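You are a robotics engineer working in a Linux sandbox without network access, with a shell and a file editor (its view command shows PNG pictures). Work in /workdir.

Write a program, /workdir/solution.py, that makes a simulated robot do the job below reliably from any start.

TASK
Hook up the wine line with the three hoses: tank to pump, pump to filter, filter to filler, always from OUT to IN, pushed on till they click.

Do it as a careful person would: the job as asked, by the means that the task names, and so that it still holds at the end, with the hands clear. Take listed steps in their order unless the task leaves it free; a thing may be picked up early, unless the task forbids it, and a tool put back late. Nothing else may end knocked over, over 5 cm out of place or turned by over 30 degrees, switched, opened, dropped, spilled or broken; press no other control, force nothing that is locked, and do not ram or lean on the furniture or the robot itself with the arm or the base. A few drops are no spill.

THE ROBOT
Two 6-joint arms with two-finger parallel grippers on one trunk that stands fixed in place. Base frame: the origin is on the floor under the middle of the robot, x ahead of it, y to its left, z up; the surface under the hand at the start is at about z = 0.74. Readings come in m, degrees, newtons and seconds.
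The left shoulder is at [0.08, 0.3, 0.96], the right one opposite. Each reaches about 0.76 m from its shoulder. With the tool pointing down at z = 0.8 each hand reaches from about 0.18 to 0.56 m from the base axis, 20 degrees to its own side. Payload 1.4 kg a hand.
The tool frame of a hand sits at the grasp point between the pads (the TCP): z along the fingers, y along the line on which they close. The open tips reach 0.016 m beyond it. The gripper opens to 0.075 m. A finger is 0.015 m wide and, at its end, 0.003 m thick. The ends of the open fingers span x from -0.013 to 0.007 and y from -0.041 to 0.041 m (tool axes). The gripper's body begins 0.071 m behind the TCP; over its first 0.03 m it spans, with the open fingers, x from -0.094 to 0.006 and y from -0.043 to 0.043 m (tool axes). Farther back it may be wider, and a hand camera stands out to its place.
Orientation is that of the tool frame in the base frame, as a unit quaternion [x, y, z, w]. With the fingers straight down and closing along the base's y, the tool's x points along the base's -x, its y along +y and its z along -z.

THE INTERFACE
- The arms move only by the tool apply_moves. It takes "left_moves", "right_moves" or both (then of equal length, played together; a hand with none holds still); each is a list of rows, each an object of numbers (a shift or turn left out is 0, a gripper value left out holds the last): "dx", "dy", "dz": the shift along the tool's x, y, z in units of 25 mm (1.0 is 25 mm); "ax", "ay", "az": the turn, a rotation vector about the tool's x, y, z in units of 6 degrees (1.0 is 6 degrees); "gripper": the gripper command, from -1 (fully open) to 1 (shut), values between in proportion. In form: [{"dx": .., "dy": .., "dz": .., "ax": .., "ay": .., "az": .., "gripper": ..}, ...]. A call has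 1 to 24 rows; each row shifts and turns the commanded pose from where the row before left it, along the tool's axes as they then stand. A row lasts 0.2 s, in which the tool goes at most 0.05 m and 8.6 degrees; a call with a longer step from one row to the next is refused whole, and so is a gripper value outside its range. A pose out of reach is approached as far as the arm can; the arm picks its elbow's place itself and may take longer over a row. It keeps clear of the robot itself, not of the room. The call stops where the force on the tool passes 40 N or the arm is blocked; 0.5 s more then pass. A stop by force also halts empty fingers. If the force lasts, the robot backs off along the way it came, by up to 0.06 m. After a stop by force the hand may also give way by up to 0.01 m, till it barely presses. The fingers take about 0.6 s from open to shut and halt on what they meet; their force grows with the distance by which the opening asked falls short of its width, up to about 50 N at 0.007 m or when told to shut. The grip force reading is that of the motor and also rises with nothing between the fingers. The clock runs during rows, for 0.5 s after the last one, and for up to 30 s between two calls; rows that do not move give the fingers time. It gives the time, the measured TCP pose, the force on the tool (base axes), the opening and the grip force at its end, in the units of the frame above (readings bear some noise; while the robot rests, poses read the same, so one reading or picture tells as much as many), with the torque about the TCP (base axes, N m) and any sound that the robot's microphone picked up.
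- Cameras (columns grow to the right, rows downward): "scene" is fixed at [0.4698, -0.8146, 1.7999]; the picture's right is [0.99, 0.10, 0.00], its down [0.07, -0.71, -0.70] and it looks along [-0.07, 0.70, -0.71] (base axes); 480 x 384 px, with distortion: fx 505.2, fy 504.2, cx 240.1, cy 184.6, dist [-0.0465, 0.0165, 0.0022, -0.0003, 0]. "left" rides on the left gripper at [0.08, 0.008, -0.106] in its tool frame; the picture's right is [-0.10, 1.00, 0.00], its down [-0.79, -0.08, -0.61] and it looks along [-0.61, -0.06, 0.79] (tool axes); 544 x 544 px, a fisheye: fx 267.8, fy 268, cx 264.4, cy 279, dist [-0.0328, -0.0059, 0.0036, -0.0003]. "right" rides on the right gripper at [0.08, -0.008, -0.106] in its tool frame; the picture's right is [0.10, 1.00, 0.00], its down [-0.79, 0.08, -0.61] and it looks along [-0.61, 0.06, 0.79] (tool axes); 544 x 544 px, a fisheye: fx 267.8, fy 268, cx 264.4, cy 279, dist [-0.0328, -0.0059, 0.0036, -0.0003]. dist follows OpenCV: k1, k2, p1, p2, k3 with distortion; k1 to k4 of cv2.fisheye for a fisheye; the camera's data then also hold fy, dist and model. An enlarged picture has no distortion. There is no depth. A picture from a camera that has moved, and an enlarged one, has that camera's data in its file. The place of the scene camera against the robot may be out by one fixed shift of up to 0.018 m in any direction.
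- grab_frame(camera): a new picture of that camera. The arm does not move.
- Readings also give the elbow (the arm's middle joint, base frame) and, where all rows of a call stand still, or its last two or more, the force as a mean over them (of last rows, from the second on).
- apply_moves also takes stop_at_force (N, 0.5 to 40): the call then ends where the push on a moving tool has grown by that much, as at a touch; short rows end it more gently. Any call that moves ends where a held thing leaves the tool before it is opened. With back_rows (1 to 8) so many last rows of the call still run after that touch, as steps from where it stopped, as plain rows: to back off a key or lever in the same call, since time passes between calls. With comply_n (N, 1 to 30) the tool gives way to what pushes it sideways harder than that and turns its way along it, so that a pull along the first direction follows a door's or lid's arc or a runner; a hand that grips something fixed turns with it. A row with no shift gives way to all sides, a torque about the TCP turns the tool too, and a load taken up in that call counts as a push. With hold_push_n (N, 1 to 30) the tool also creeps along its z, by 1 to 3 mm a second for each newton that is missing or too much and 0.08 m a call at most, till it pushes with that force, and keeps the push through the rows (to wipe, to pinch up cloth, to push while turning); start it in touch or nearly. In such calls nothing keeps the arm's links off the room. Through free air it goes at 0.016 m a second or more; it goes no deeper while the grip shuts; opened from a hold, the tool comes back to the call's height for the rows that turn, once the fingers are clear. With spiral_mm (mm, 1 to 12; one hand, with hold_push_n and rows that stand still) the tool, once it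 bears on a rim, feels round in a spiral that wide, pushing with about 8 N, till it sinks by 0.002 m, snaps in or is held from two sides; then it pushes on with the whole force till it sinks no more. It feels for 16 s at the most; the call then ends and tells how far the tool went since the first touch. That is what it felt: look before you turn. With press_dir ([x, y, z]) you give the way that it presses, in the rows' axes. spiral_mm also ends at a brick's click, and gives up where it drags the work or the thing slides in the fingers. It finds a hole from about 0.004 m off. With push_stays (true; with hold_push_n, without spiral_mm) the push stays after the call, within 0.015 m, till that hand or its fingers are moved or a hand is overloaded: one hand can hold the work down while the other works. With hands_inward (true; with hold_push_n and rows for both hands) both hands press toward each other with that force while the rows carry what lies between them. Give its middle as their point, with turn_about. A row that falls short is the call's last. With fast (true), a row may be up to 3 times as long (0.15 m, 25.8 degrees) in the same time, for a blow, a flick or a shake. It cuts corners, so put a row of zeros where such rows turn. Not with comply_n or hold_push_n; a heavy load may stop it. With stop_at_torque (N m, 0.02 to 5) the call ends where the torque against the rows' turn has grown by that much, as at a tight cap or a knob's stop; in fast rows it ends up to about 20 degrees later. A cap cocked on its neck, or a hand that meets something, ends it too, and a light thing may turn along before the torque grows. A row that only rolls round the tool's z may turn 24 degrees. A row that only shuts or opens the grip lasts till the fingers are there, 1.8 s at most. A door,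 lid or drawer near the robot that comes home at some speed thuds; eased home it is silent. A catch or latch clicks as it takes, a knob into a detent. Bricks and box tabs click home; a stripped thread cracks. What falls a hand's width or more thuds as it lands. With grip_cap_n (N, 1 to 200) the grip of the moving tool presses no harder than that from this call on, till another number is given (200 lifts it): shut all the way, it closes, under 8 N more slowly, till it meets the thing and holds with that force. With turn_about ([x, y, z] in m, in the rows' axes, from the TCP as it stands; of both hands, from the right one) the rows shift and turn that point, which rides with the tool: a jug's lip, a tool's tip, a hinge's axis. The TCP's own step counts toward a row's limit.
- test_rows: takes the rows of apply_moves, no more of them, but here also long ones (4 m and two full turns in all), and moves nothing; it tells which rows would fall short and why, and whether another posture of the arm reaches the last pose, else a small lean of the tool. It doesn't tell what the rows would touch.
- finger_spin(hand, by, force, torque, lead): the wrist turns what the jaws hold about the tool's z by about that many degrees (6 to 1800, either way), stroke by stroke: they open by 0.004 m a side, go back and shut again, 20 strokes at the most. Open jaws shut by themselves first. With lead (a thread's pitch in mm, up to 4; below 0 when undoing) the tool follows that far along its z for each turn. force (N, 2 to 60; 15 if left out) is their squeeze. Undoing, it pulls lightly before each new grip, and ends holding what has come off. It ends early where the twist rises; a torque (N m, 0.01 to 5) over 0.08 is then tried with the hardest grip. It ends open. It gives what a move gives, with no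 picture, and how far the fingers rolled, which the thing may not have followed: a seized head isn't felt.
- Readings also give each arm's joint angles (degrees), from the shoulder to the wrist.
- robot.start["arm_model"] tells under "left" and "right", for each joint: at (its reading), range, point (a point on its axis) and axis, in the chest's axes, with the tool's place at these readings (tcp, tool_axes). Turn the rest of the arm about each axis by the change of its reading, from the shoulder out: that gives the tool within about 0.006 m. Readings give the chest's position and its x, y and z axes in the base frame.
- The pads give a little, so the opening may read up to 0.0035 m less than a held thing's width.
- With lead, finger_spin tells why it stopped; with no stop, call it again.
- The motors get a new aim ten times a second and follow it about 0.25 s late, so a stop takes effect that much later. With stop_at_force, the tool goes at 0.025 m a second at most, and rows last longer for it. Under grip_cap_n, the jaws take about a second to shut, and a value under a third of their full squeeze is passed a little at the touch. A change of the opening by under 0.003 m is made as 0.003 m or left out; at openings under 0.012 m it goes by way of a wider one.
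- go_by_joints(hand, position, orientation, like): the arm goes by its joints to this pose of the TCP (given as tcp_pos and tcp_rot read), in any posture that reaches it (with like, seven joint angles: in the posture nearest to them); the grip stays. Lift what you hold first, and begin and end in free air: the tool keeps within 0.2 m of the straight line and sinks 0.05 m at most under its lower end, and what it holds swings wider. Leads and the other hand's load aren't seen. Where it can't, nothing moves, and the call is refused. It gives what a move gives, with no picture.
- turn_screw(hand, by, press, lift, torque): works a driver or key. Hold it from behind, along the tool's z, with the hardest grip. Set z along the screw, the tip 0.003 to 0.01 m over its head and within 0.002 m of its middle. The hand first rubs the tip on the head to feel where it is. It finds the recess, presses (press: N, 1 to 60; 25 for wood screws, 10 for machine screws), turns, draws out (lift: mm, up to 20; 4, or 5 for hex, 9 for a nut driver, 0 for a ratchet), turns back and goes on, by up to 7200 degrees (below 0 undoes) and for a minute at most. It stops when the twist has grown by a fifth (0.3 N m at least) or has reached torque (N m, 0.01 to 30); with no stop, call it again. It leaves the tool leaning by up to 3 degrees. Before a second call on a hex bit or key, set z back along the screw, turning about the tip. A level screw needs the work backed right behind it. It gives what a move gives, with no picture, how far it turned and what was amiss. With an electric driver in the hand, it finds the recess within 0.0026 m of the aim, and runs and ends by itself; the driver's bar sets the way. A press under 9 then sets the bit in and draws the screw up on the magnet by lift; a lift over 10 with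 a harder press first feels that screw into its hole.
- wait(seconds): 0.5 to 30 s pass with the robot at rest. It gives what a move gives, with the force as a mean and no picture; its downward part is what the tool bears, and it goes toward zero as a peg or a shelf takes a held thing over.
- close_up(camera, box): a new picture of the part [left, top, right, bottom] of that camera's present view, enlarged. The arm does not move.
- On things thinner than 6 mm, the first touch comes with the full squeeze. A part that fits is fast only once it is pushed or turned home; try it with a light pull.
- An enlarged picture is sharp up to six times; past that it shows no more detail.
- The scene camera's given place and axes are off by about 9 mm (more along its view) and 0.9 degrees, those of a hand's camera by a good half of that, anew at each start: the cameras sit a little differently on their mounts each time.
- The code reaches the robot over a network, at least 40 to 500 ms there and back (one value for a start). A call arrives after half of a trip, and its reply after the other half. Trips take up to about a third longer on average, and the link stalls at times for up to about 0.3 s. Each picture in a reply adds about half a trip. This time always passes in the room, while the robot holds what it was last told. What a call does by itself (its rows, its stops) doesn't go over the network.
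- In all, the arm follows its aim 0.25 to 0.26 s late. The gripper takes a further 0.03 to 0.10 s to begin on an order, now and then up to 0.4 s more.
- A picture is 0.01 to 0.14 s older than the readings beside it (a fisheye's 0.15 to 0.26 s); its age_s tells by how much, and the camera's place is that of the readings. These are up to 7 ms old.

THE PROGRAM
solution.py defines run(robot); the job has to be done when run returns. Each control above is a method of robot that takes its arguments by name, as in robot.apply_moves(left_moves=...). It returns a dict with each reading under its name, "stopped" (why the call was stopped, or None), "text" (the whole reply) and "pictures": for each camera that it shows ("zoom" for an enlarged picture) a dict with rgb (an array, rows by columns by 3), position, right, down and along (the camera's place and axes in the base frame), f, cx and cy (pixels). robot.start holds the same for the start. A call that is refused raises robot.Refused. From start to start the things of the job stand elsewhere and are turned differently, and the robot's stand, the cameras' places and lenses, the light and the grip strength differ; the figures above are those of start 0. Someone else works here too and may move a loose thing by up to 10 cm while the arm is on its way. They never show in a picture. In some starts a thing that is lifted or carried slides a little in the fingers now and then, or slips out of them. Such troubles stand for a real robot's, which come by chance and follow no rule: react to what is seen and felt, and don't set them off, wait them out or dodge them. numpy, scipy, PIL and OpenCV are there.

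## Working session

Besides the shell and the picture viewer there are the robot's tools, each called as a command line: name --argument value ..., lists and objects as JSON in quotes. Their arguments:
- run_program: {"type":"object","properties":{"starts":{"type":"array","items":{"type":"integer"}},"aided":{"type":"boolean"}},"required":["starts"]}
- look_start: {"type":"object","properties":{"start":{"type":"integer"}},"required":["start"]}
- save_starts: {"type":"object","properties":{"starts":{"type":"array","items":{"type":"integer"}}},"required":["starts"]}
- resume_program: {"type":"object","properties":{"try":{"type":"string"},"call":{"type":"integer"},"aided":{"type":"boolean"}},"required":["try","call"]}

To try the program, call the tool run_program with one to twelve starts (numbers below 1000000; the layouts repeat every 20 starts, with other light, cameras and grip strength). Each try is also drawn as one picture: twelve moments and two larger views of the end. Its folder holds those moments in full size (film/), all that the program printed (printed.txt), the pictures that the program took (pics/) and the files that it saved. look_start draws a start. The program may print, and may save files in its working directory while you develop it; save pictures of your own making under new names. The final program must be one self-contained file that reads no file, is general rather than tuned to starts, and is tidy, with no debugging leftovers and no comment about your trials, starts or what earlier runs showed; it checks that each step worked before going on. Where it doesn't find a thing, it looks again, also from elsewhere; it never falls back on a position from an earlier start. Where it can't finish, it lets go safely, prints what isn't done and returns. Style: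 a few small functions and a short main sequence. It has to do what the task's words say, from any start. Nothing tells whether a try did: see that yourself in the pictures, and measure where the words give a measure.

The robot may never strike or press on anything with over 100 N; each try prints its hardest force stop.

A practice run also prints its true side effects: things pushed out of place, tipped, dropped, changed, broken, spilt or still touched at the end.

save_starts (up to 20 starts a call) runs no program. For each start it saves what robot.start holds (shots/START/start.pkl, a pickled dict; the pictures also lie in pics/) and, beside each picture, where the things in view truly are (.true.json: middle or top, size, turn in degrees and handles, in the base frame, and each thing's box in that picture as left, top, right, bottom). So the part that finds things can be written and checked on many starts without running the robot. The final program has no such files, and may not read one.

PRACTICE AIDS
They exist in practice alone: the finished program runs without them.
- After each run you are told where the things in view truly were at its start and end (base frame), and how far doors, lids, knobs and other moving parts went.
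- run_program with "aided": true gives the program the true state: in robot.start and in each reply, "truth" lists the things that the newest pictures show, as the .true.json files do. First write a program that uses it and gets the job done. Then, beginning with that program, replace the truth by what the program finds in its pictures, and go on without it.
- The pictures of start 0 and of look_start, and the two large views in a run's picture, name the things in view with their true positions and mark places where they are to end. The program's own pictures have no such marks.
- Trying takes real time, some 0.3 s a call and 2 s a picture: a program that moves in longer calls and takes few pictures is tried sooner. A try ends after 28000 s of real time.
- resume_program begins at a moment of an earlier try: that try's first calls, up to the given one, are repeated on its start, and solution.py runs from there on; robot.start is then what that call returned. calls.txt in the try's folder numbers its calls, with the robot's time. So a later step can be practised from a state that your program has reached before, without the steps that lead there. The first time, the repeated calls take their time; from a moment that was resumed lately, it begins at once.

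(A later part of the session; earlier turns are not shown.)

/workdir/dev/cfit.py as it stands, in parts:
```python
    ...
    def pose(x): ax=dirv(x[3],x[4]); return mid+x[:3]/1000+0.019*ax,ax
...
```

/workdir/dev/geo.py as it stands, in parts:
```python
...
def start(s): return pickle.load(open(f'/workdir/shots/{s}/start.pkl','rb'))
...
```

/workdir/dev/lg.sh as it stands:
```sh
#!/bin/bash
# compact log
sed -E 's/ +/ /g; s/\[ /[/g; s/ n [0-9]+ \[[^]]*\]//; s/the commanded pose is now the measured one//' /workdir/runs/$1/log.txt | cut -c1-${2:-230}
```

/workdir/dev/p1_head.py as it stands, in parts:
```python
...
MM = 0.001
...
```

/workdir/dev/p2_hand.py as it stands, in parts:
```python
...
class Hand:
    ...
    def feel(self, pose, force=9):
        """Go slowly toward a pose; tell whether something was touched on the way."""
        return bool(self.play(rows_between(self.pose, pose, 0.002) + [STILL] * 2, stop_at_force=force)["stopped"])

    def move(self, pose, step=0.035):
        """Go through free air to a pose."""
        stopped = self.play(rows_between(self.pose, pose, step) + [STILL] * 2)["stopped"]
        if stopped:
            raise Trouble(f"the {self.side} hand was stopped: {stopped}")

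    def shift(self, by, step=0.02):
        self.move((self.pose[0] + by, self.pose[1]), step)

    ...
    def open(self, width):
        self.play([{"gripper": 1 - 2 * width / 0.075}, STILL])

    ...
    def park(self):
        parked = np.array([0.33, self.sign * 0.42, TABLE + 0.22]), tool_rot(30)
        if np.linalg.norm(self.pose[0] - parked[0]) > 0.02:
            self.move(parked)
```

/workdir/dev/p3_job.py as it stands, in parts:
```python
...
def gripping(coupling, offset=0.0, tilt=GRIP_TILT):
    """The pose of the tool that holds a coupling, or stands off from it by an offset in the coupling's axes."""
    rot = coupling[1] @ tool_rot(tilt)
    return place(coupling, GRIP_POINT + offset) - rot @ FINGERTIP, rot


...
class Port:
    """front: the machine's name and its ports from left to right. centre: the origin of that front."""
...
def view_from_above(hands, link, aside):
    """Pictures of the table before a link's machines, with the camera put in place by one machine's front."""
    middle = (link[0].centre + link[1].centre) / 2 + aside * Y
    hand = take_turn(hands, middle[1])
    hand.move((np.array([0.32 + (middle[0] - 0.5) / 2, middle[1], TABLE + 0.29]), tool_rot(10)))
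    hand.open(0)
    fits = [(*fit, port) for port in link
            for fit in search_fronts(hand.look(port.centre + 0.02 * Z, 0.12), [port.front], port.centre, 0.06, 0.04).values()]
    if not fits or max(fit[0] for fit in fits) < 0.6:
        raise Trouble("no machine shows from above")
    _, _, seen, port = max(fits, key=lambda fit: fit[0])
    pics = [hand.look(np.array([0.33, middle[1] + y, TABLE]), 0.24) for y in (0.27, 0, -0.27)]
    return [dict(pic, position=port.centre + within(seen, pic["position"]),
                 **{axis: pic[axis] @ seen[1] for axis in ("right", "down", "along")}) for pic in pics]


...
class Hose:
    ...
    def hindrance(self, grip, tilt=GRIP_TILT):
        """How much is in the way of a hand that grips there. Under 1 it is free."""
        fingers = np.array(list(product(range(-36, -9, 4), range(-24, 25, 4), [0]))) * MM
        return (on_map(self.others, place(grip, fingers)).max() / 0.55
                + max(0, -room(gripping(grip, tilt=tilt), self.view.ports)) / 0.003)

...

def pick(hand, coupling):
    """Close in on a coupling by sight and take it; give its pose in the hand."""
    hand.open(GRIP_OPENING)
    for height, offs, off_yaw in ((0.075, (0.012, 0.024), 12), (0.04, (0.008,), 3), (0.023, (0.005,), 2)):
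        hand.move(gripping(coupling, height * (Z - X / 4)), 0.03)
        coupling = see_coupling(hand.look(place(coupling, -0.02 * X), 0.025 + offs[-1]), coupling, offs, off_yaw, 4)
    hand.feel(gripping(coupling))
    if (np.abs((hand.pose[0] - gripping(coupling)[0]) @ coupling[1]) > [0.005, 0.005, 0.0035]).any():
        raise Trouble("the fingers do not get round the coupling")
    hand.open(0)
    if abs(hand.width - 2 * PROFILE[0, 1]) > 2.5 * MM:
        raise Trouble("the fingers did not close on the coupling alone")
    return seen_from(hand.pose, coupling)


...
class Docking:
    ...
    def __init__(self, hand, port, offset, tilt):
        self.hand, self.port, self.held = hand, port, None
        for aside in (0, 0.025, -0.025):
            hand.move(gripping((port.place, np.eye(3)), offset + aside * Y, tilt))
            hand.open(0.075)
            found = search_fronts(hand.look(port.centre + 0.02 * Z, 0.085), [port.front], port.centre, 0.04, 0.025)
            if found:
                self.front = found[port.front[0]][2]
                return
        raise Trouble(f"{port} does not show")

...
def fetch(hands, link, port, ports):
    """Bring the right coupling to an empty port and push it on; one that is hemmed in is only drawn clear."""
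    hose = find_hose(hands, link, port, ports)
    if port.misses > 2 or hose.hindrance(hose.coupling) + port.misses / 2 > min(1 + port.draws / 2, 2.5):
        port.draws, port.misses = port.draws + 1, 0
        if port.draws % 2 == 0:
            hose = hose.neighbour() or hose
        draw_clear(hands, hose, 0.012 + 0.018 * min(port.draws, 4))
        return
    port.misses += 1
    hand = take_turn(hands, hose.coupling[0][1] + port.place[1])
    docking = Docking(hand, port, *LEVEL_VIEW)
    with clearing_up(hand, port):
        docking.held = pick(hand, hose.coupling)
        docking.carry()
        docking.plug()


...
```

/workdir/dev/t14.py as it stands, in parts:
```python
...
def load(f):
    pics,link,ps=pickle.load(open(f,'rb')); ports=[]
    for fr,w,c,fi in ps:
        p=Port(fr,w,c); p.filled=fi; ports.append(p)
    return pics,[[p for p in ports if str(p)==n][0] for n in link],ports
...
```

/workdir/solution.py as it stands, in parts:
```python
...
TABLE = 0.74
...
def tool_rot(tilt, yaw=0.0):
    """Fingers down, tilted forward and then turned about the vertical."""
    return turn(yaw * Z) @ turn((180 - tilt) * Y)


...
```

View /workdir/view/m.png

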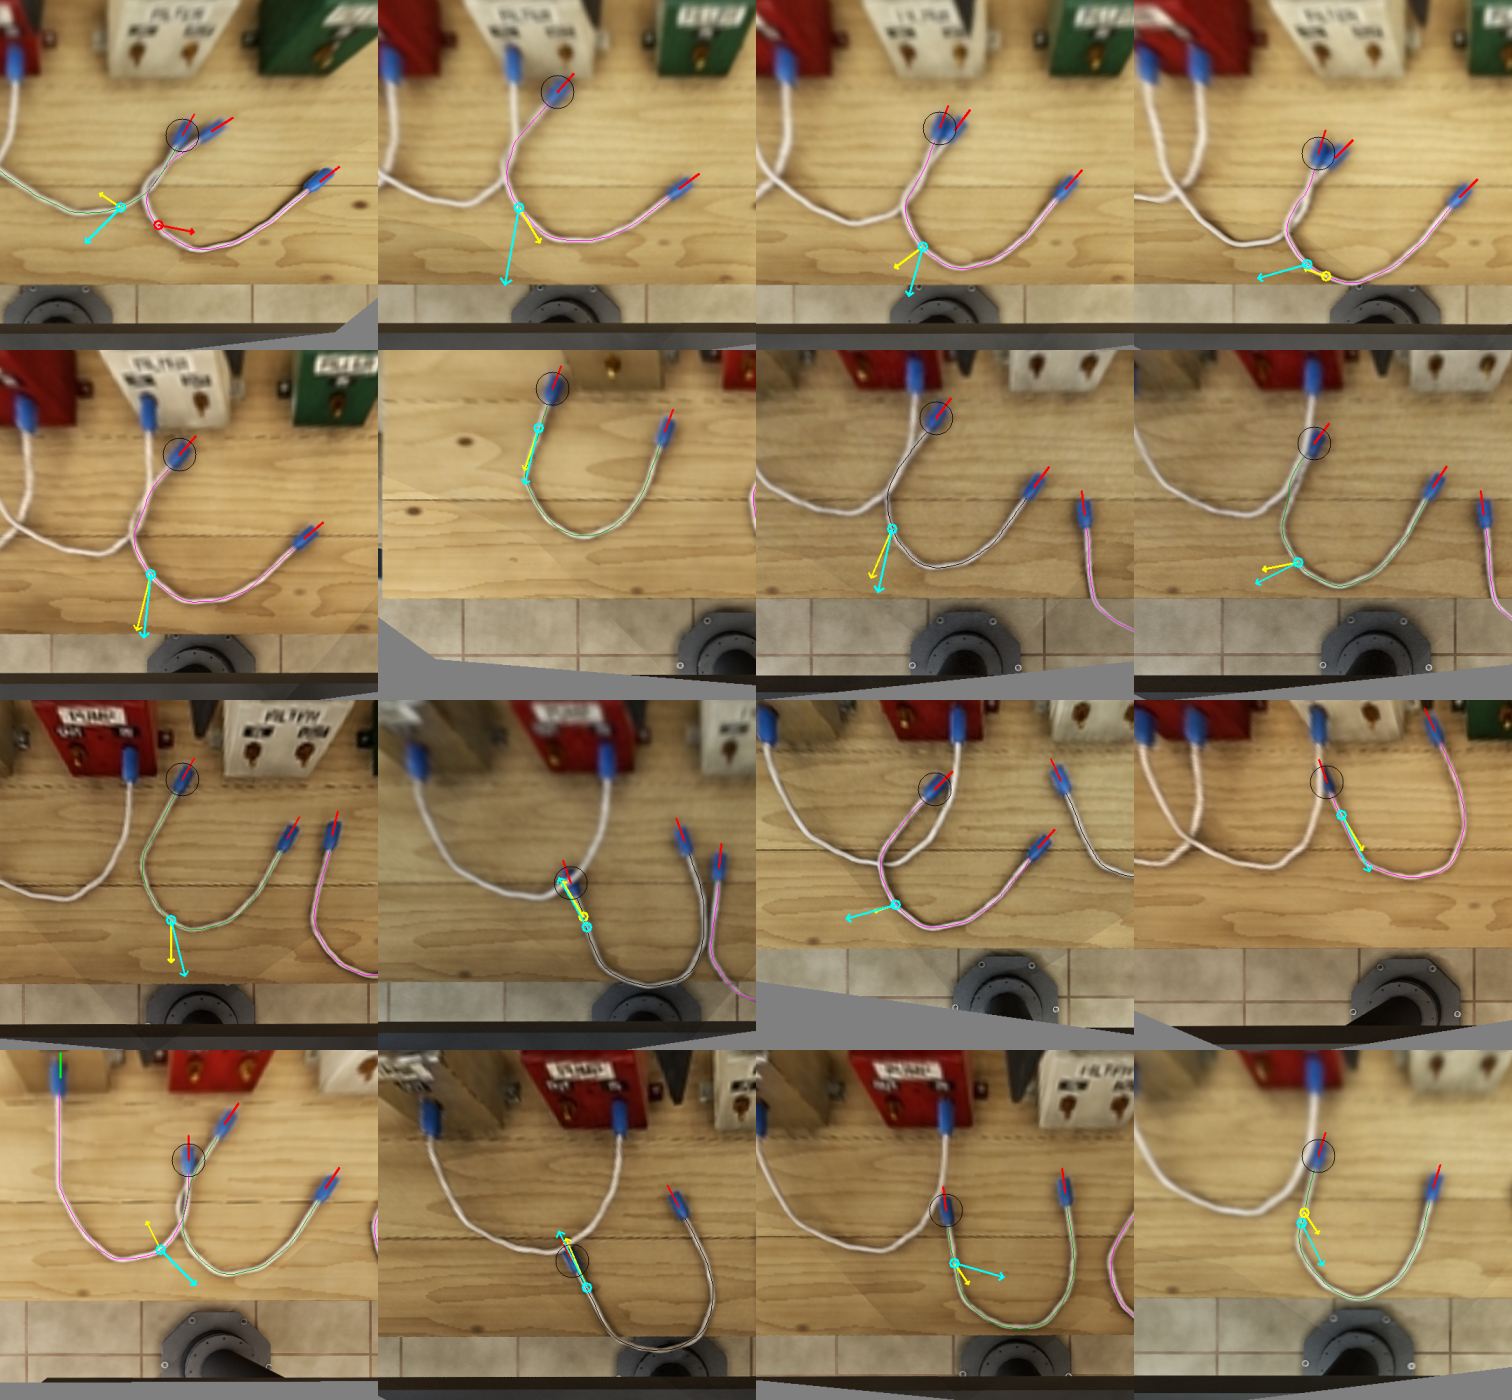

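```bash
cd /workdir/dev; cat > mkres.py <<'E'
# resume harness: mkres.py RUN VIEWN
import pickle,sys,re,numpy as np
run,view=sys.argv[1:3]
A=pickle.load(open('/workdir/shots/1/start.pkl','rb'))['arm_model']
log=open(f'/workdir/runs/{run}/log.txt').read()
M={s:[float(x) for x in v.split()] for s,v in re.findall(r'mount (\w+) \[(.*?)\]',log)}
P=[(f,w,c.tolist(),bool(fi)) for f,w,c,fi in pickle.load(open(f'/workdir/runs/{run}/view{view}.pkl','rb'))[2]]
s=''.join(open('/workdir/dev/'+f).read() for f in 'p1_head.py p1b_tips.py p1c_map.py p2_hand.py p3_job.py viz.py debug.py'.split())
open('/workdir/solution.py','w').write(s+f'''
ARM,MOUNTS,PORTS={A!r},{M!r},{P!r}
def _own(h): h.mount = np.array(MOUNTS[h.side]) * MM, h.mount[1]
Hand.find_own_fingertips = _own
def find_ports(hands):
    out = {{}}
    for f, w, c, fi in PORTS:
        p = out[f[0], w] = Port(f, w, np.array(c)); p.filled = p.clicked = p.traced = fi; p.pushes = int(fi)
    return out
_run2 = run
def run(robot):
    class R: pass
    r = R(); r.start = dict(robot.start, arm_model=ARM, pictures={{s: robot.grab_frame(camera=s)['pictures'][s] for s in ('left', 'right')}})
    r.apply_moves = robot.apply_moves; r.close_up = robot.close_up; r.Refused = robot.Refused
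    _run2(r)
''')
E
python3 mkres.py 029_start39 8 && python3 -c "exec(open('/workdir/solution.py').read())"
```

```text
(no output)
```

resume_program --try "029_start39" --call 372

```text
start 39: the program ran to its end; ended at 1394 s after 469 calls; force stops 0; side effects: none; picture: runs/030_start39/film.png
truly, at the start (base frame, m): wine hose middle [0.264, 0.166, 0.745]; hose coupling middle [0.367, 0.261, 0.749], turned -85.0 degrees; hose coupling middle [0.382, 0.091, 0.749], turned -85.0 degrees; wine hose middle [0.312, -0.1, 0.746]; hose coupling middle [0.435, -0.021, 0.749], turned -91.0 degrees; hose coupling middle [0.41, -0.188, 0.751], turned -89.0 degrees; wine hose middle [0.297, -0.258, 0.748]; hose coupling middle [0.429, -0.234, 0.749], turned -121.0 degrees; hose coupling middle [0.358, -0.39, 0.749], turned -122.0 degrees
truly, at the end (base frame, m): wine hose middle [0.385, 0.151, 0.765]; hose coupling middle [0.485, 0.27, 0.79], turned -90.0 degrees; hose coupling middle [0.485, 0.032, 0.79], turned -90.0 degrees; wine hose middle [0.387, -0.032, 0.768]; hose coupling middle [0.485, 0.098, 0.79], turned -89.0 degrees; hose coupling middle [0.485, -0.122, 0.79], turned -90.0 degrees; wine hose middle [0.394, -0.231, 0.777]; hose coupling middle [0.485, -0.188, 0.79], turned -90.0 degrees; hose coupling middle [0.485, -0.36, 0.79], turned -90.0 degrees
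[775.3] FILTER IN: the fingers do not get round the coupling
[866.3] FILTER IN: the fingers do not get round the coupling
[906.7] FILTER IN: the fingers do not get round the coupling
[992.7] FILTER IN: the fingers do not get round the coupling
[996.5] Checking the line again: FILTER IN could not be hooked up
[1390.9] The line is hooked up.
[1393.9] real 931
```

resume_program --try "029_start39" --call 327

```text
start 39: the program ran to its end; ended at 881 s after 221 calls; force stops 0; side effects: none; picture: runs/031_start39/film.png
truly, at the start (base frame, m): wine hose middle [0.264, 0.166, 0.745]; hose coupling middle [0.367, 0.261, 0.749], turned -85.0 degrees; hose coupling middle [0.382, 0.091, 0.749], turned -85.0 degrees; wine hose middle [0.312, -0.1, 0.746]; hose coupling middle [0.435, -0.021, 0.749], turned -91.0 degrees; hose coupling middle [0.41, -0.188, 0.751], turned -89.0 degrees; wine hose middle [0.297, -0.258, 0.748]; hose coupling middle [0.429, -0.234, 0.749], turned -121.0 degrees; hose coupling middle [0.358, -0.39, 0.749], turned -122.0 degrees
truly, at the end (base frame, m): wine hose middle [0.385, 0.152, 0.765]; hose coupling middle [0.485, 0.27, 0.79], turned -90.0 degrees; hose coupling middle [0.485, 0.032, 0.79], turned -90.0 degrees; wine hose middle [0.382, -0.013, 0.766]; hose coupling middle [0.485, 0.098, 0.79], turned -90.0 degrees; hose coupling middle [0.485, -0.122, 0.79], turned -90.0 degrees; wine hose middle [0.377, -0.273, 0.766]; hose coupling middle [0.485, -0.188, 0.79], turned -89.0 degrees; hose coupling middle [0.485, -0.36, 0.79], turned -91.0 degrees
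[877.5] The line is hooked up.
[880.7] real 422
```

```bash
cd /workdir; for r in 030 031; do echo == $r; dev/lg.sh ${r}_start39 200 | grep "joined\|pull\|end for\|way_out\|drift\|feel\|width\|^[A-Z]\|!\|reach" | cut -c1-130; done; python3 -c "
import cv2,numpy as np
a,b=[cv2.imread(f'runs/{r}_start39/maps.png') for r in ('030','031')]; cv2.imwrite('view/m.png',np.vstack([a,b]))"
```

```text
== 030
 reach ed as far as the arm can: row 1 (row 1: the arm would meet the robot's body; short by 0.033 m and 3.0 degrees)
 reach ed as far as the arm can: row 1 (row 1: the arm would meet the robot's body; short by 0.033 m and 3.0 degrees)
 reach ached as far as the arm can: row 7 (row 7: the arm would meet the other arm; short by 0.028 m and 0.0 degrees)
 reach ed as far as the arm can: row 1 (row 1: the arm would meet the robot's body; short by 0.034 m and 3.0 degrees)
 end for FILTER IN [418.6 -106. ] -12 hindrance 1.8 room 57
 way_out grip [-165.4 126.8 0. ] at [283.1 52.4] 68 end 1 tilt -8 shift [50. -10. 0.]
 drift [1. -3. 0.]
 feel t=672.5 True off by [-1. -0.5 12.1] F [1.2 -1.5 1.5]
 width 0.0056
 feel t=680.9 False off by [0. 1.5 -0.8] F [-3.2 1.8 0.1]
 end for FILTER IN [443.7 -169. ] -52 hindrance 1.8 room 14
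 way_out grip [-163.5 5.4 0. ] at [310.2 -68.3] 29 end 1 tilt -8 shift [-60. 30. 0.]
 drift [-4. 2. 0.]
 feel t=722.7 True off by [-1. 0.4 10.3] F [4.3 3. 2.1]
 width 0.0059
 feel t=731.2 False off by [1.7 -1.9 -0.3] F [3.7 2.1 -1.3]
 end for FILTER IN [404.3 -83.2] -16 hindrance 1.8 room 44
 feel t=772.1 False off by [6.8 6.1 4.1] F [-2.6 -0.6 4.2]
FILTER IN: the fingers do not get round the coupling
 end for FILTER IN [406.3 -87.2] -16 hindrance 1.8 room 46
 way_out grip [-170.3 121.1 0. ] at [276. 76.1] 68 end 2 tilt -8 shift [50. -50. 0.]
 drift [0. -4. 0.]
 feel t=809.9 True off by [0. -0.8 11.6] F [0.1 0.7 1.4]
 width 0.0059
 feel t=818.3 False off by [-2.5 1.3 1.2] F [-3.7 2.6 0.9]
 end for FILTER IN [461.4 -143.7] -24 hindrance 1.8 room 18
 feel t=863.1 False off by [8.5 6.7 5.9] F [-0.1 1.7 4.6]
FILTER IN: the fingers do not get round the coupling
 end for FILTER IN [444.7 -170.1] -48 hindrance 1.8 room 16
 feel t=903.5 False off by [11.7 -2.8 9.7] F [-0.1 0.2 7.2]
FILTER IN: the fingers do not get round the coupling
 end for FILTER IN [447.4 -139.7] -24 hindrance 1.8 room 32
 way_out grip [-178.9 -20.8 0. ] at [294.5 -57.9] 14 end 2 tilt -8 shift [-80. 30. 0.]
 drift [-3. 1. 0.]
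 feel t=938.5 True off by [0.5 -0.7 10.3] F [1.6 0.5 0.2]
 width 0.0059
 feel t=947.1 False off by [1.5 -0.5 0.2] F [3.3 2.9 -2.3]
 end for FILTER IN [375.4 -95.7] -24 hindrance 1.8 room 22
 feel t=989.5 False off by [5.9 6. 3.9] F [0.8 1.2 4.5]
FILTER IN: the fingers do not get round the coupling
Checking the line again: FILTER IN could not be hooked up
 end for FILTER IN [377.4 -99.7] -24 hindrance 1.8 room 24
 feel t=1053.1 False off by [2.4 3.8 0.4] F [-0.9 -0.2 3. ]
 width 0.017
 ! t=1091.9 right stopped=None heard=snap F=[-19.6, -0.9, 4.3]
 joined True 13
 end for FILTER OUT [408.3 -167.1] -64 hindrance 0.2 room 0
 feel t=1155.9 False off by [1. -1. 0.5] F [0. 0.5 2.4]
 width 0.017
 ! t=1196.7 right stopped=None heard=snap F=[-22.5, 1.3, 0.2]
 end for FILLER IN [285.5 -256.5] -60 hindrance 2.0 room -6
 way_out grip [0. 0. 0.] at [285.5 -256.5] -60 end 0 tilt -8 shift [20. -30. 0.]
 drift [-2. -1. 0.]
 feel t=1242.0 True off by [-0.1 0.7 7.3] F [3.4 -1.6 1.1]
 width 0.017
 feel t=1249.5 False off by [0.8 0.5 1.8] F [-3.2 1.7 0.6]
 end for FILLER IN [304.3 -287.1] -64 hindrance 0.0 room 23
 feel t=1287.5 False off by [0.7 0.3 -0.5] F [-3. 0.2 6.2]
 width 0.0166
 ! t=1332.6 right stopped=None heard=snap F=[-21.9, 1.8, 0.3]
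 joined True 28
The line is hooked up.
== 031
 end for FILTER OUT [502.6 -180.2] -40 hindrance 26.2 room -78
 way_out grip [-174.4 -38.7 0. ] at [344.1 -97.7] 35 end 1 tilt -8 shift [-50. -30. 0.]
 drift [-5. -3. 0.]
 feel t=594.6 True off by [0.6 1.8 9.9] F [3.5 2.5 2.5]
 width 0.0059
 feel t=603.0 False off by [0.8 0.3 0.8] F [3. 1.7 -1.5]
 end for FILTER OUT [470.8 -106.6] -8 hindrance 7.8 room -23
 way_out grip [-149.4 -9.9 0. ] at [321.5 -95.6] 39 end 1 tilt -8 shift [-10. 50. 0.]
 drift [-4. 0. 0.]
 feel t=635.4 True off by [0.5 0.9 10.2] F [1.5 0.1 1.5]
 width 0.0056
 feel t=643.9 False off by [2.2 -0.9 3.2] F [-2. -2.8 0.3]
 end for FILTER OUT [456.8 -23.4] 8 hindrance 0.0 room 34
 feel t=681.2 False off by [0.5 0. -0.5] F [-2.9 -2.4 1.8]
 width 0.0166
 ! t=725.5 right stopped=None heard=snap F=[-23.1, -0.7, -0.2]
 end for FILLER IN [369.4 -341.7] -24 hindrance 0.1 room 16
 feel t=773.7 False off by [-0.3 -0.4 -0. ] F [0. 0.3 3.3]
 width 0.0166
 ! t=817.6 right stopped=None heard=snap F=[-21.1, -0.8, 2.5]
 joined True 16
The line is hooked up.
```

View /workdir/view/m.png

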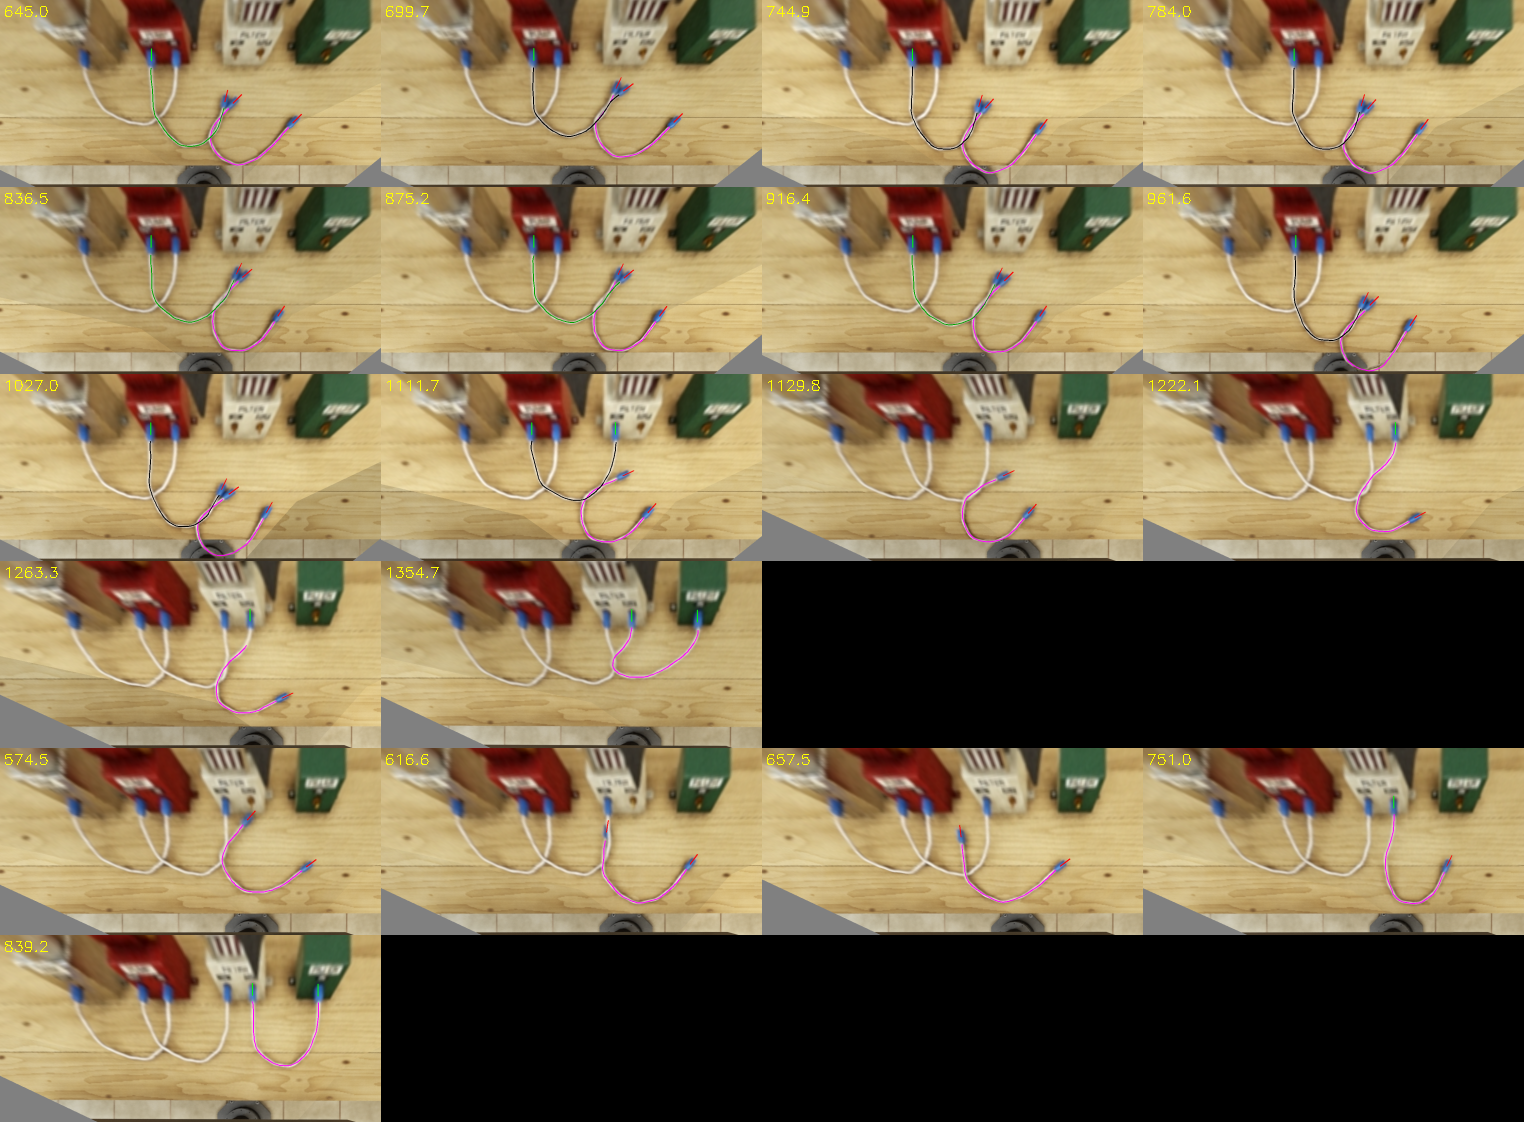

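```bash
cd /workdir; dev/lg.sh 030_start39 220 | head -24; sed -n 371,400p runs/030_start39/calls.txt | tr '\n' ';'; echo; grep -h "reach" runs/02[6789]*/log.txt | sed -E 's/.*\(row [0-9]+: //; s/short by.*//' | sort | uniq -c; grep -H "reach.*meet" runs/02[6789]*/log.txt | sed -E 's/log.txt.*can:/ /' | cut -c1-150 | head -30
```

```text
 reach ed as far as the arm can: row 1 (row 1: the arm would meet the robot's body; short by 0.033 m and 3.0 degrees)
 fronts [('TANK', 0.96, [517, 271, 795], [-0.0, -2.2, 1.3])]
 coupling t=620.8 [509.3 271.4 796.2] [-0. -2.1 1.5] moved [-1.2 0.1 1.1] 0.94
 occupant t=620.8 TANK OUT short -0.0 share 0.94
 reach ed as far as the arm can: row 1 (row 1: the arm would meet the robot's body; short by 0.033 m and 3.0 degrees)
 reach ached as far as the arm can: row 7 (row 7: the arm would meet the other arm; short by 0.028 m and 0.0 degrees)
 fronts [('PUMP', 0.92, [515, 58, 797], [-1.6, -2.2, 1.2])]
 coupling t=626.3 [508.6 24.8 799.5] [-1.6 -2.1 0.7] moved [-1.2 0.2 1.2] 0.93
 occupant t=626.3 PUMP IN short -0.1 share 0.93
 reach ed as far as the arm can: row 1 (row 1: the arm would meet the robot's body; short by 0.034 m and 3.0 degrees)
 fronts [('PUMP', 0.82, [516, 58, 798], [-1.5, -2.2, 1.1])]
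 coupling t=631.5 [507.9 91.4 799.3] [-1.5 -2.1 1.3] moved [-2. 0.2 2. ] 0.93
 occupant t=631.5 PUMP OUT short -0.2 share 0.93
 fronts [('FILTER', 0.94, [512, -158, 789], [0.3, -0.5, -1.9])]
 coupling t=639.8 [518.1 -129.4 783.1] [0.3 -2.6 -2. ] moved [11.4 -4.5 -6.3] 0.0
 occupant t=639.8 FILTER IN short inf share 0.00
 fronts [('PUMP', 0.91, [516, 59, 790], [0.3, 0.7, -1.7])]
 fronts [('FILTER', 0.98, [510, -161, 790], [0.1, -0.4, -1.8])]
view t=645.0 [(0, [338, -302], -44, 2, 9, 9), (1, [400, -102], -12, 3, 7, 9), (2, [396, -126], -44, 0, 8, 9), (3, [522, 114], 0, 1, 8, 9)]
 end for FILTER IN [418.6 -106. ] -12 hindrance 1.8 room 57
 way_out grip [-165.4 126.8 0. ] at [283.1 52.4] 68 end 1 tilt -8 shift [50. -10. 0.]
 drift [1. -3. 0.]
 feel t=672.5 True off by [-1. -0.5 12.1] F [1.2 -1.5 1.5]
 width 0.0056
371 613.8 s apply_moves;372 615.9 s apply_moves;373 616.1 s grab_frame;374 616.4 s grab_frame;375 617.4 s apply_moves;376 619.7 s apply_moves;377 620.8 s apply_moves;378 621.0 s close_up;379 621.9 s close_up;380 623.1 s apply_moves;381 625.2 s apply_moves;382 626.3 s apply_moves;383 626.5 s close_up;384 627.4 s close_up;385 628.7 s apply_moves;386 630.4 s apply_moves;387 631.5 s apply_moves;388 631.7 s close_up;389 632.6 s close_up;390 636.0 s apply_moves;391 638.3 s apply_moves;392 639.8 s apply_moves;393 640.0 s close_up;394 640.9 s close_up;395 643.3 s apply_moves;396 645.0 s apply_moves;397 645.2 s close_up;398 646.1 s close_up;399 647.1 s close_up;400 647.4 s close_up;
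     36 joint 4 at its end (1 is at the shoulder); 
      3 joint 4, 6 at its end (1 is at the shoulder); 
      3 the arm can't take that pose from this posture; 
      1 the arm would meet the other arm; 
     10 the arm would meet the robot's body; 
runs/026_start12/  row 4 (row 4: the arm would meet the robot's body; short by 0.01 m and 0.0 degrees)
runs/027_start1/  row 4 (row 4: the arm would meet the robot's body; short by 0.006 m and 2.0 degrees)
runs/027_start19/  row 4 (row 4: the arm would meet the robot's body; short by 0.015 m and 0.0 degrees)
runs/028_start19/  row 3 (row 3: the arm would meet the robot's body; short by 0.005 m and 0.0 degrees)
runs/028_start4/  row 4 (row 4: the arm would meet the robot's body; short by 0.011 m and 0.0 degrees)
runs/028_start4/  row 2 (row 2: the arm would meet the robot's body; short by 0.005 m and 0.0 degrees)
runs/029_start28/  row 3 (row 3: the arm would meet the robot's body; short by 0.009 m and 0.0 degrees)
runs/029_start28/  row 1 (row 1: the arm would meet the robot's body; short by 0.031 m and 2.0 degrees)
runs/029_start28/  row 9 (row 9: the arm would meet the other arm; short by 0.025 m and 1.0 degrees)
runs/029_start30/  row 5 (row 5: the arm would meet the robot's body; short by 0.005 m and 0.0 degrees)
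runs/029_start39/  row 5 (row 5: the arm would meet the robot's body; short by 0.009 m and 0.0 degrees)
```

```bash
cd /workdir; dev/lg.sh 029_start28 200 | grep -v "fronts\|coupling t=\|^view\|dock t" | grep -B7 -A9 "row 1: the arm\|stopped=s" | cut -c1-190
```

```text
 occupant t=277.8 PUMP OUT short inf share 0.00
 end for PUMP OUT [549.7 -101. ] -52 hindrance 30.4 room -91
 way_out grip [-116.3 -13.6 0. ] tilt 45 shift [-110. 0. 0.]
 drift [-2. 13. 0.]
 feel t=305.6 True off by [2.7 -1.6 11.5] F [1. 4. 0.9]
 width 0.0058
 reach ed as far as the arm can: row 3 (row 3: the arm would meet the robot's body; short by 0.009 m and 0.0 degrees)
 reach ed as far as the arm can: row 1 (row 1: the arm would meet the robot's body; short by 0.031 m and 2.0 degrees)
 reach ached as far as the arm can: row 9 (row 9: the arm would meet the other arm; short by 0.025 m and 1.0 degrees)
 occupant t=319.6 PUMP OUT short inf share 0.00
 end for PUMP OUT [479.7 -83. ] -52 hindrance 20.4 room -61
 way_out grip [-76.7 -5.9 0. ] tilt 45 shift [-40. -30. 0.]
 drift [4. 11. 0.]
 feel t=347.7 True off by [1.8 -0.8 10.2] F [-1.8 -3.6 0.9]
 width 0.0058
 occupant t=365.0 PUMP OUT short inf share 0.00
 end for PUMP OUT [478.7 -76.1] -48 hindrance 19.2 room -57
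--
 push FILLER IN clicked=True [[-5,2,1],[-4,-1,-2],[-9,1,2],[-8,-2,-3],[-10,-1,-2],[-10,2,-4],[-11,1,-3],[-13,-1,-2],[-14,-1,-2],[-11,-1,3],[-16,-1,2],[-15,-1,-1],[-20,2,0],[-18,-3,2],[-24,0,
 occupant t=848.3 FILLER IN short -0.2 share 0.93
 joined True 11
 occupant t=865.6 TANK OUT short 0.7 share 0.92
 occupant t=869.6 TANK OUT short 0.7 share 0.91
 feel t=881.7 False off by [-0.5 1.2 2.3] F [-0.7 -0.9 2.4]
 width 0.0163
 ! t=902.6 left stopped=stopped in row 5 (left hand): the force on the tool passed its limit at 40 N (the readings are from after the stop);  heard=None F=[0.8, -0.3, 0.7]
 push TANK OUT clicked=False [[-5,-2,6],[-14,1,2],[-14,-1,4],[-19,2,1],[-22,-1,0],[-23,-2,4],[-23,0,7],[-27,-1,4],[-31,2,7],[-30,0,9],[1,0,1]]
 occupant t=908.9 TANK OUT short -0.1 share 0.91
 occupant t=917.8 PUMP IN short inf share 0.00
 end for PUMP IN [424.8 -52.9] -28 hindrance 0.3 room 52
 feel t=954.0 False off by [-0.6 -0.4 0.5] F [0. 0.1 1.8]
 width 0.017
 ! t=986.2 right stopped=None heard=snap F=[-19.4, 1.0, 2.0]
 push PUMP IN clicked=True [[-3,3,2],[-4,-1,-1],[-9,-2,-2],[-8,2,-3],[-12,0,-3],[-17,1,1],[-14,5,-1],[-19,-1,2],[-22,0,3],[-19,1,2],[-18,4,6],[-23,-3,0],[-8,0,2],[-1,3,2]]
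 occupant t=1000.9 PUMP IN short 0.1 share 0.93
```

```bash
cd /workdir; grep -H "pop" runs/029*/log.txt | cut -c1-140; dev/lg.sh 029_start28 200 | grep "end for\|way_out\|pop\|^[A-Z]" | cut -c1-120; cd dev; python3 - <<'E'
def rep(a,b,n=1):
    global s
    assert s.count(a)==n,a
    s=s.replace(a,b)
p='p2_hand.py'; s=open(p).read()
rep('''    def shift(self, by, step=0.02):''','''    def travel(self, pose):
        """Go to a far pose; where the robot's own body bars the straight way, go round in front of it."""
        self.move(pose)
        if np.linalg.norm(self.pose[0] - pose[0]) > 0.04:
            self.move((np.array([0.39, self.pose[0][1], TABLE + 0.2]), tool_rot(15)))
            self.move(pose)

    def shift(self, by, step=0.02):''')
rep('            self.move(parked)','            self.travel(parked)')
open(p,'w').write(s)
p='p3_job.py'; s=open(p).read()
rep('hand.move((np.array([0.32 + (middle[0]','hand.travel((np.array([0.32 + (middle[0]')
rep('hand.move(gripping((port.place, np.eye(3)), offset','hand.travel(gripping((port.place, np.eye(3)), offset')
rep('''def pick(hand, coupling):
    """Close in on a coupling by sight and take it; give its pose in the hand."""''','''def pick(hand, coupling, crowded=False):
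    """Close in on a coupling by sight and take it; give its pose in the hand."""''')
rep('''    hand.feel(gripping(coupling))
    if (np''','''    if crowded:
        hand.open(0.022)  # lets a finger down between two couplings
    hand.feel(gripping(coupling))
    if (np''')
rep('''    if port.misses > 2 or hose.hindrance(hose.coupling) + port.misses / 2''','''    hindrance = hose.hindrance(hose.coupling)
    if port.misses > 2 or hindrance + port.misses / 2''')
rep("pick(hand, hose.coupling)","pick(hand, hose.coupling, crowded=hindrance > 1)")
open(p,'w').write(s)
E
python3 mkres.py 029_start39 8 && sed -i 's/p.pushes = int(fi)/p.pushes = int(fi); p.draws = 3 * (str(p) == "FILTER IN")/' ../solution.py && python3 -c "exec(open('/workdir/solution.py').read())"
```

```text
runs/029_start28/log.txt:  ! t=401.1 right stopped=None heard=pop F=[2.2, 2.1, -3.0]
runs/029_start34/log.txt:  ! t=456.8 left stopped=None heard=pop F=[2.7, -2.3, -1.7]
runs/029_start39/log.txt:  ! t=571.7 right stopped=None heard=pop F=[0.9, 0.6, -1.4]
 end for TANK OUT [385. 235.3] 4 hindrance 0.6 room 22
 end for PUMP IN [405. 67.3] 4 hindrance 0.7 room 42
 end for PUMP OUT [549.7 -101. ] -52 hindrance 30.4 room -91
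 way_out grip [-116.3 -13.6 0. ] tilt 45 shift [-110. 0. 0.]
 end for PUMP OUT [479.7 -83. ] -52 hindrance 20.4 room -61
 way_out grip [-76.7 -5.9 0. ] tilt 45 shift [-40. -30. 0.]
 end for PUMP OUT [478.7 -76.1] -48 hindrance 19.2 room -57
 way_out grip [-69.4 -1. 0. ] tilt 45 shift [-60. -40. 0.]
 ! t=401.1 right stopped=None heard=pop F=[2.2, 2.1, -3.0]
 end for PUMP OUT [429.7 -97.2] -44 hindrance 1.8 room 35
PUMP OUT: the fingers do not get round the coupling
 end for PUMP OUT [429.7 -97.2] -44 hindrance 1.8 room 35
 end for FILTER IN [394.1 -178.1] -32 hindrance 0.2 room 49
 end for FILTER OUT [371.4 -216.8] 36 hindrance 0.1 room 32
 end for FILLER IN [476.3 -364.8] 16 hindrance 0.1 room 10
 end for PUMP IN [424.8 -52.9] -28 hindrance 0.3 room 52
The line is hooked up.
```

resume_program --try "029_start39" --call 372

```text
start 39: the program ran to its end; ended at 1291 s after 429 calls; force stops 0; side effects: none; picture: runs/032_start39/film.png
truly, at the start (base frame, m): wine hose middle [0.264, 0.166, 0.745]; hose coupling middle [0.367, 0.261, 0.749], turned -85.0 degrees; hose coupling middle [0.382, 0.091, 0.749], turned -85.0 degrees; wine hose middle [0.312, -0.1, 0.746]; hose coupling middle [0.435, -0.021, 0.749], turned -91.0 degrees; hose coupling middle [0.41, -0.188, 0.751], turned -89.0 degrees; wine hose middle [0.297, -0.258, 0.748]; hose coupling middle [0.429, -0.234, 0.749], turned -121.0 degrees; hose coupling middle [0.358, -0.39, 0.749], turned -122.0 degrees
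truly, at the end (base frame, m): wine hose middle [0.385, 0.152, 0.765]; hose coupling middle [0.485, 0.27, 0.79], turned -90.0 degrees; hose coupling middle [0.485, 0.032, 0.79], turned -90.0 degrees; wine hose middle [0.382, -0.012, 0.766]; hose coupling middle [0.485, 0.098, 0.79], turned -90.0 degrees; hose coupling middle [0.485, -0.122, 0.79], turned -90.0 degrees; wine hose middle [0.377, -0.273, 0.766]; hose coupling middle [0.485, -0.188, 0.79], turned -89.0 degrees; hose coupling middle [0.485, -0.36, 0.79], turned -91.0 degrees
[676.9] FILTER IN: the fingers do not get round the coupling
[715.5] FILTER IN: the fingers do not get round the coupling
[798.0] FILTER IN: the fingers do not get round the coupling
[834.8] FILTER IN: the fingers do not get round the coupling
[1287.7] The line is hooked up.
[1291.0] real 780
```

```bash
cd /workdir; dev/lg.sh 032_start39 200 | grep "joined\|pull\|end for\|way_out\|feel\|width\|^[A-Z]\|!\|reach" | cut -c1-130 | head -40; ls runs/032_start39 runs/032_start39/pics | head -30
```

```text
 reach ed as far as the arm can: row 1 (row 1: the arm would meet the robot's body; short by 0.033 m and 3.0 degrees)
 end for FILTER IN [418.6 -106. ] -12 hindrance 1.8 room 57
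 feel t=673.5 False off by [3.7 5.6 2.9] F [-0.2 0.6 3.6]
FILTER IN: the fingers do not get round the coupling
 reach far as the arm can: row 6 (row 6: joint 4 at its end (1 is at the shoulder); short by 0.004 m and 0.0 degrees)
 end for FILTER IN [418.3 -113.2] -16 hindrance 1.8 room 58
 feel t=711.6 False off by [3.5 4.2 3.3] F [-1.2 0.3 3.6]
FILTER IN: the fingers do not get round the coupling
 end for FILTER IN [417.9 -120.5] -20 hindrance 1.8 room 61
 way_out grip [-153.6 -41. 0. ] at [271.5 -61.4] 41 end 2 tilt -8 shift [-30. -80. 0.]
 feel t=745.4 True off by [0.7 -0.3 10.9] F [-2.7 -2.2 2.4]
 width 0.0056
 feel t=754.0 False off by [1.7 1.5 0.9] F [1.7 2.6 -2.2]
 end for FILTER IN [408.8 -126.6] -8 hindrance 1.8 room 46
 feel t=794.6 False off by [3.9 5.3 3.7] F [0.3 1.6 4.1]
FILTER IN: the fingers do not get round the coupling
 end for FILTER IN [408.3 -133.2] -16 hindrance 1.8 room 48
 feel t=831.6 False off by [4.1 5.9 2.8] F [-0.7 0.1 3.5]
FILTER IN: the fingers do not get round the coupling
 end for FILTER IN [405.9 -138.5] -20 hindrance 1.8 room 49
 way_out grip [-137.6 22.7 0. ] at [284.3 -70.1] -74 end 1 tilt -8 shift [40. -80. 0.]
 feel t=864.3 True off by [-0.8 1.4 7.8] F [2.6 -1.7 2.2]
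 width 0.0056
 feel t=872.8 False off by [0.9 2.3 1.9] F [-1.9 0.6 0.3]
 end for FILTER IN [436.6 -220.2] -40 hindrance 1.8 room 30
 feel t=914.2 False off by [3.3 2.7 1.5] F [-1.7 -0.5 2.9]
 width 0.0166
 ! t=949.4 right stopped=None heard=snap F=[-14.2, 1.7, -0.9]
 joined True 12
 end for FILTER OUT [454.3 -209.1] -64 hindrance 1.3 room -4
 way_out grip [-166.8 -54.5 0. ] at [332.2 -83.1] 29 end 1 tilt -8 shift [-30. -10. 0.]
 feel t=1006.4 True off by [0.3 1. 9.9] F [0.4 0.1 1.9]
 width 0.0059
 feel t=1013.8 False off by [1.1 -1.3 0.6] F [3.4 1.6 -1.8]
 end for FILTER OUT [474.1 -140.1] -32 hindrance 15.6 room -44
 way_out grip [-160.4 -28.3 0. ] at [323.1 -79.1] 30 end 1 tilt -8 shift [-70. 30. 0.]
 feel t=1045.6 True off by [0.8 1.3 10.2] F [4.3 2.6 0.9]
 width 0.0056
 feel t=1054.0 False off by [0.6 -1.9 0.6] F [1.9 2.8 -2.1]
 end for FILTER OUT [411.9 -76.5] -20 hindrance 1.4 room 55
runs/032_start39:
calls.txt
film
film.png
fits0.png
fits1.png
log.txt
maps.png
pics
printed.txt
solution.py
view0.pkl
view1.pkl
view10.pkl
view11.pkl
view12.pkl
view2.pkl
view3.pkl
view4.pkl
view5.pkl
view6.pkl
view7.pkl
view8.pkl
view9.pkl

runs/032_start39/pics:
419_left.json
419_left.png
420_right.json
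420_right.png
```

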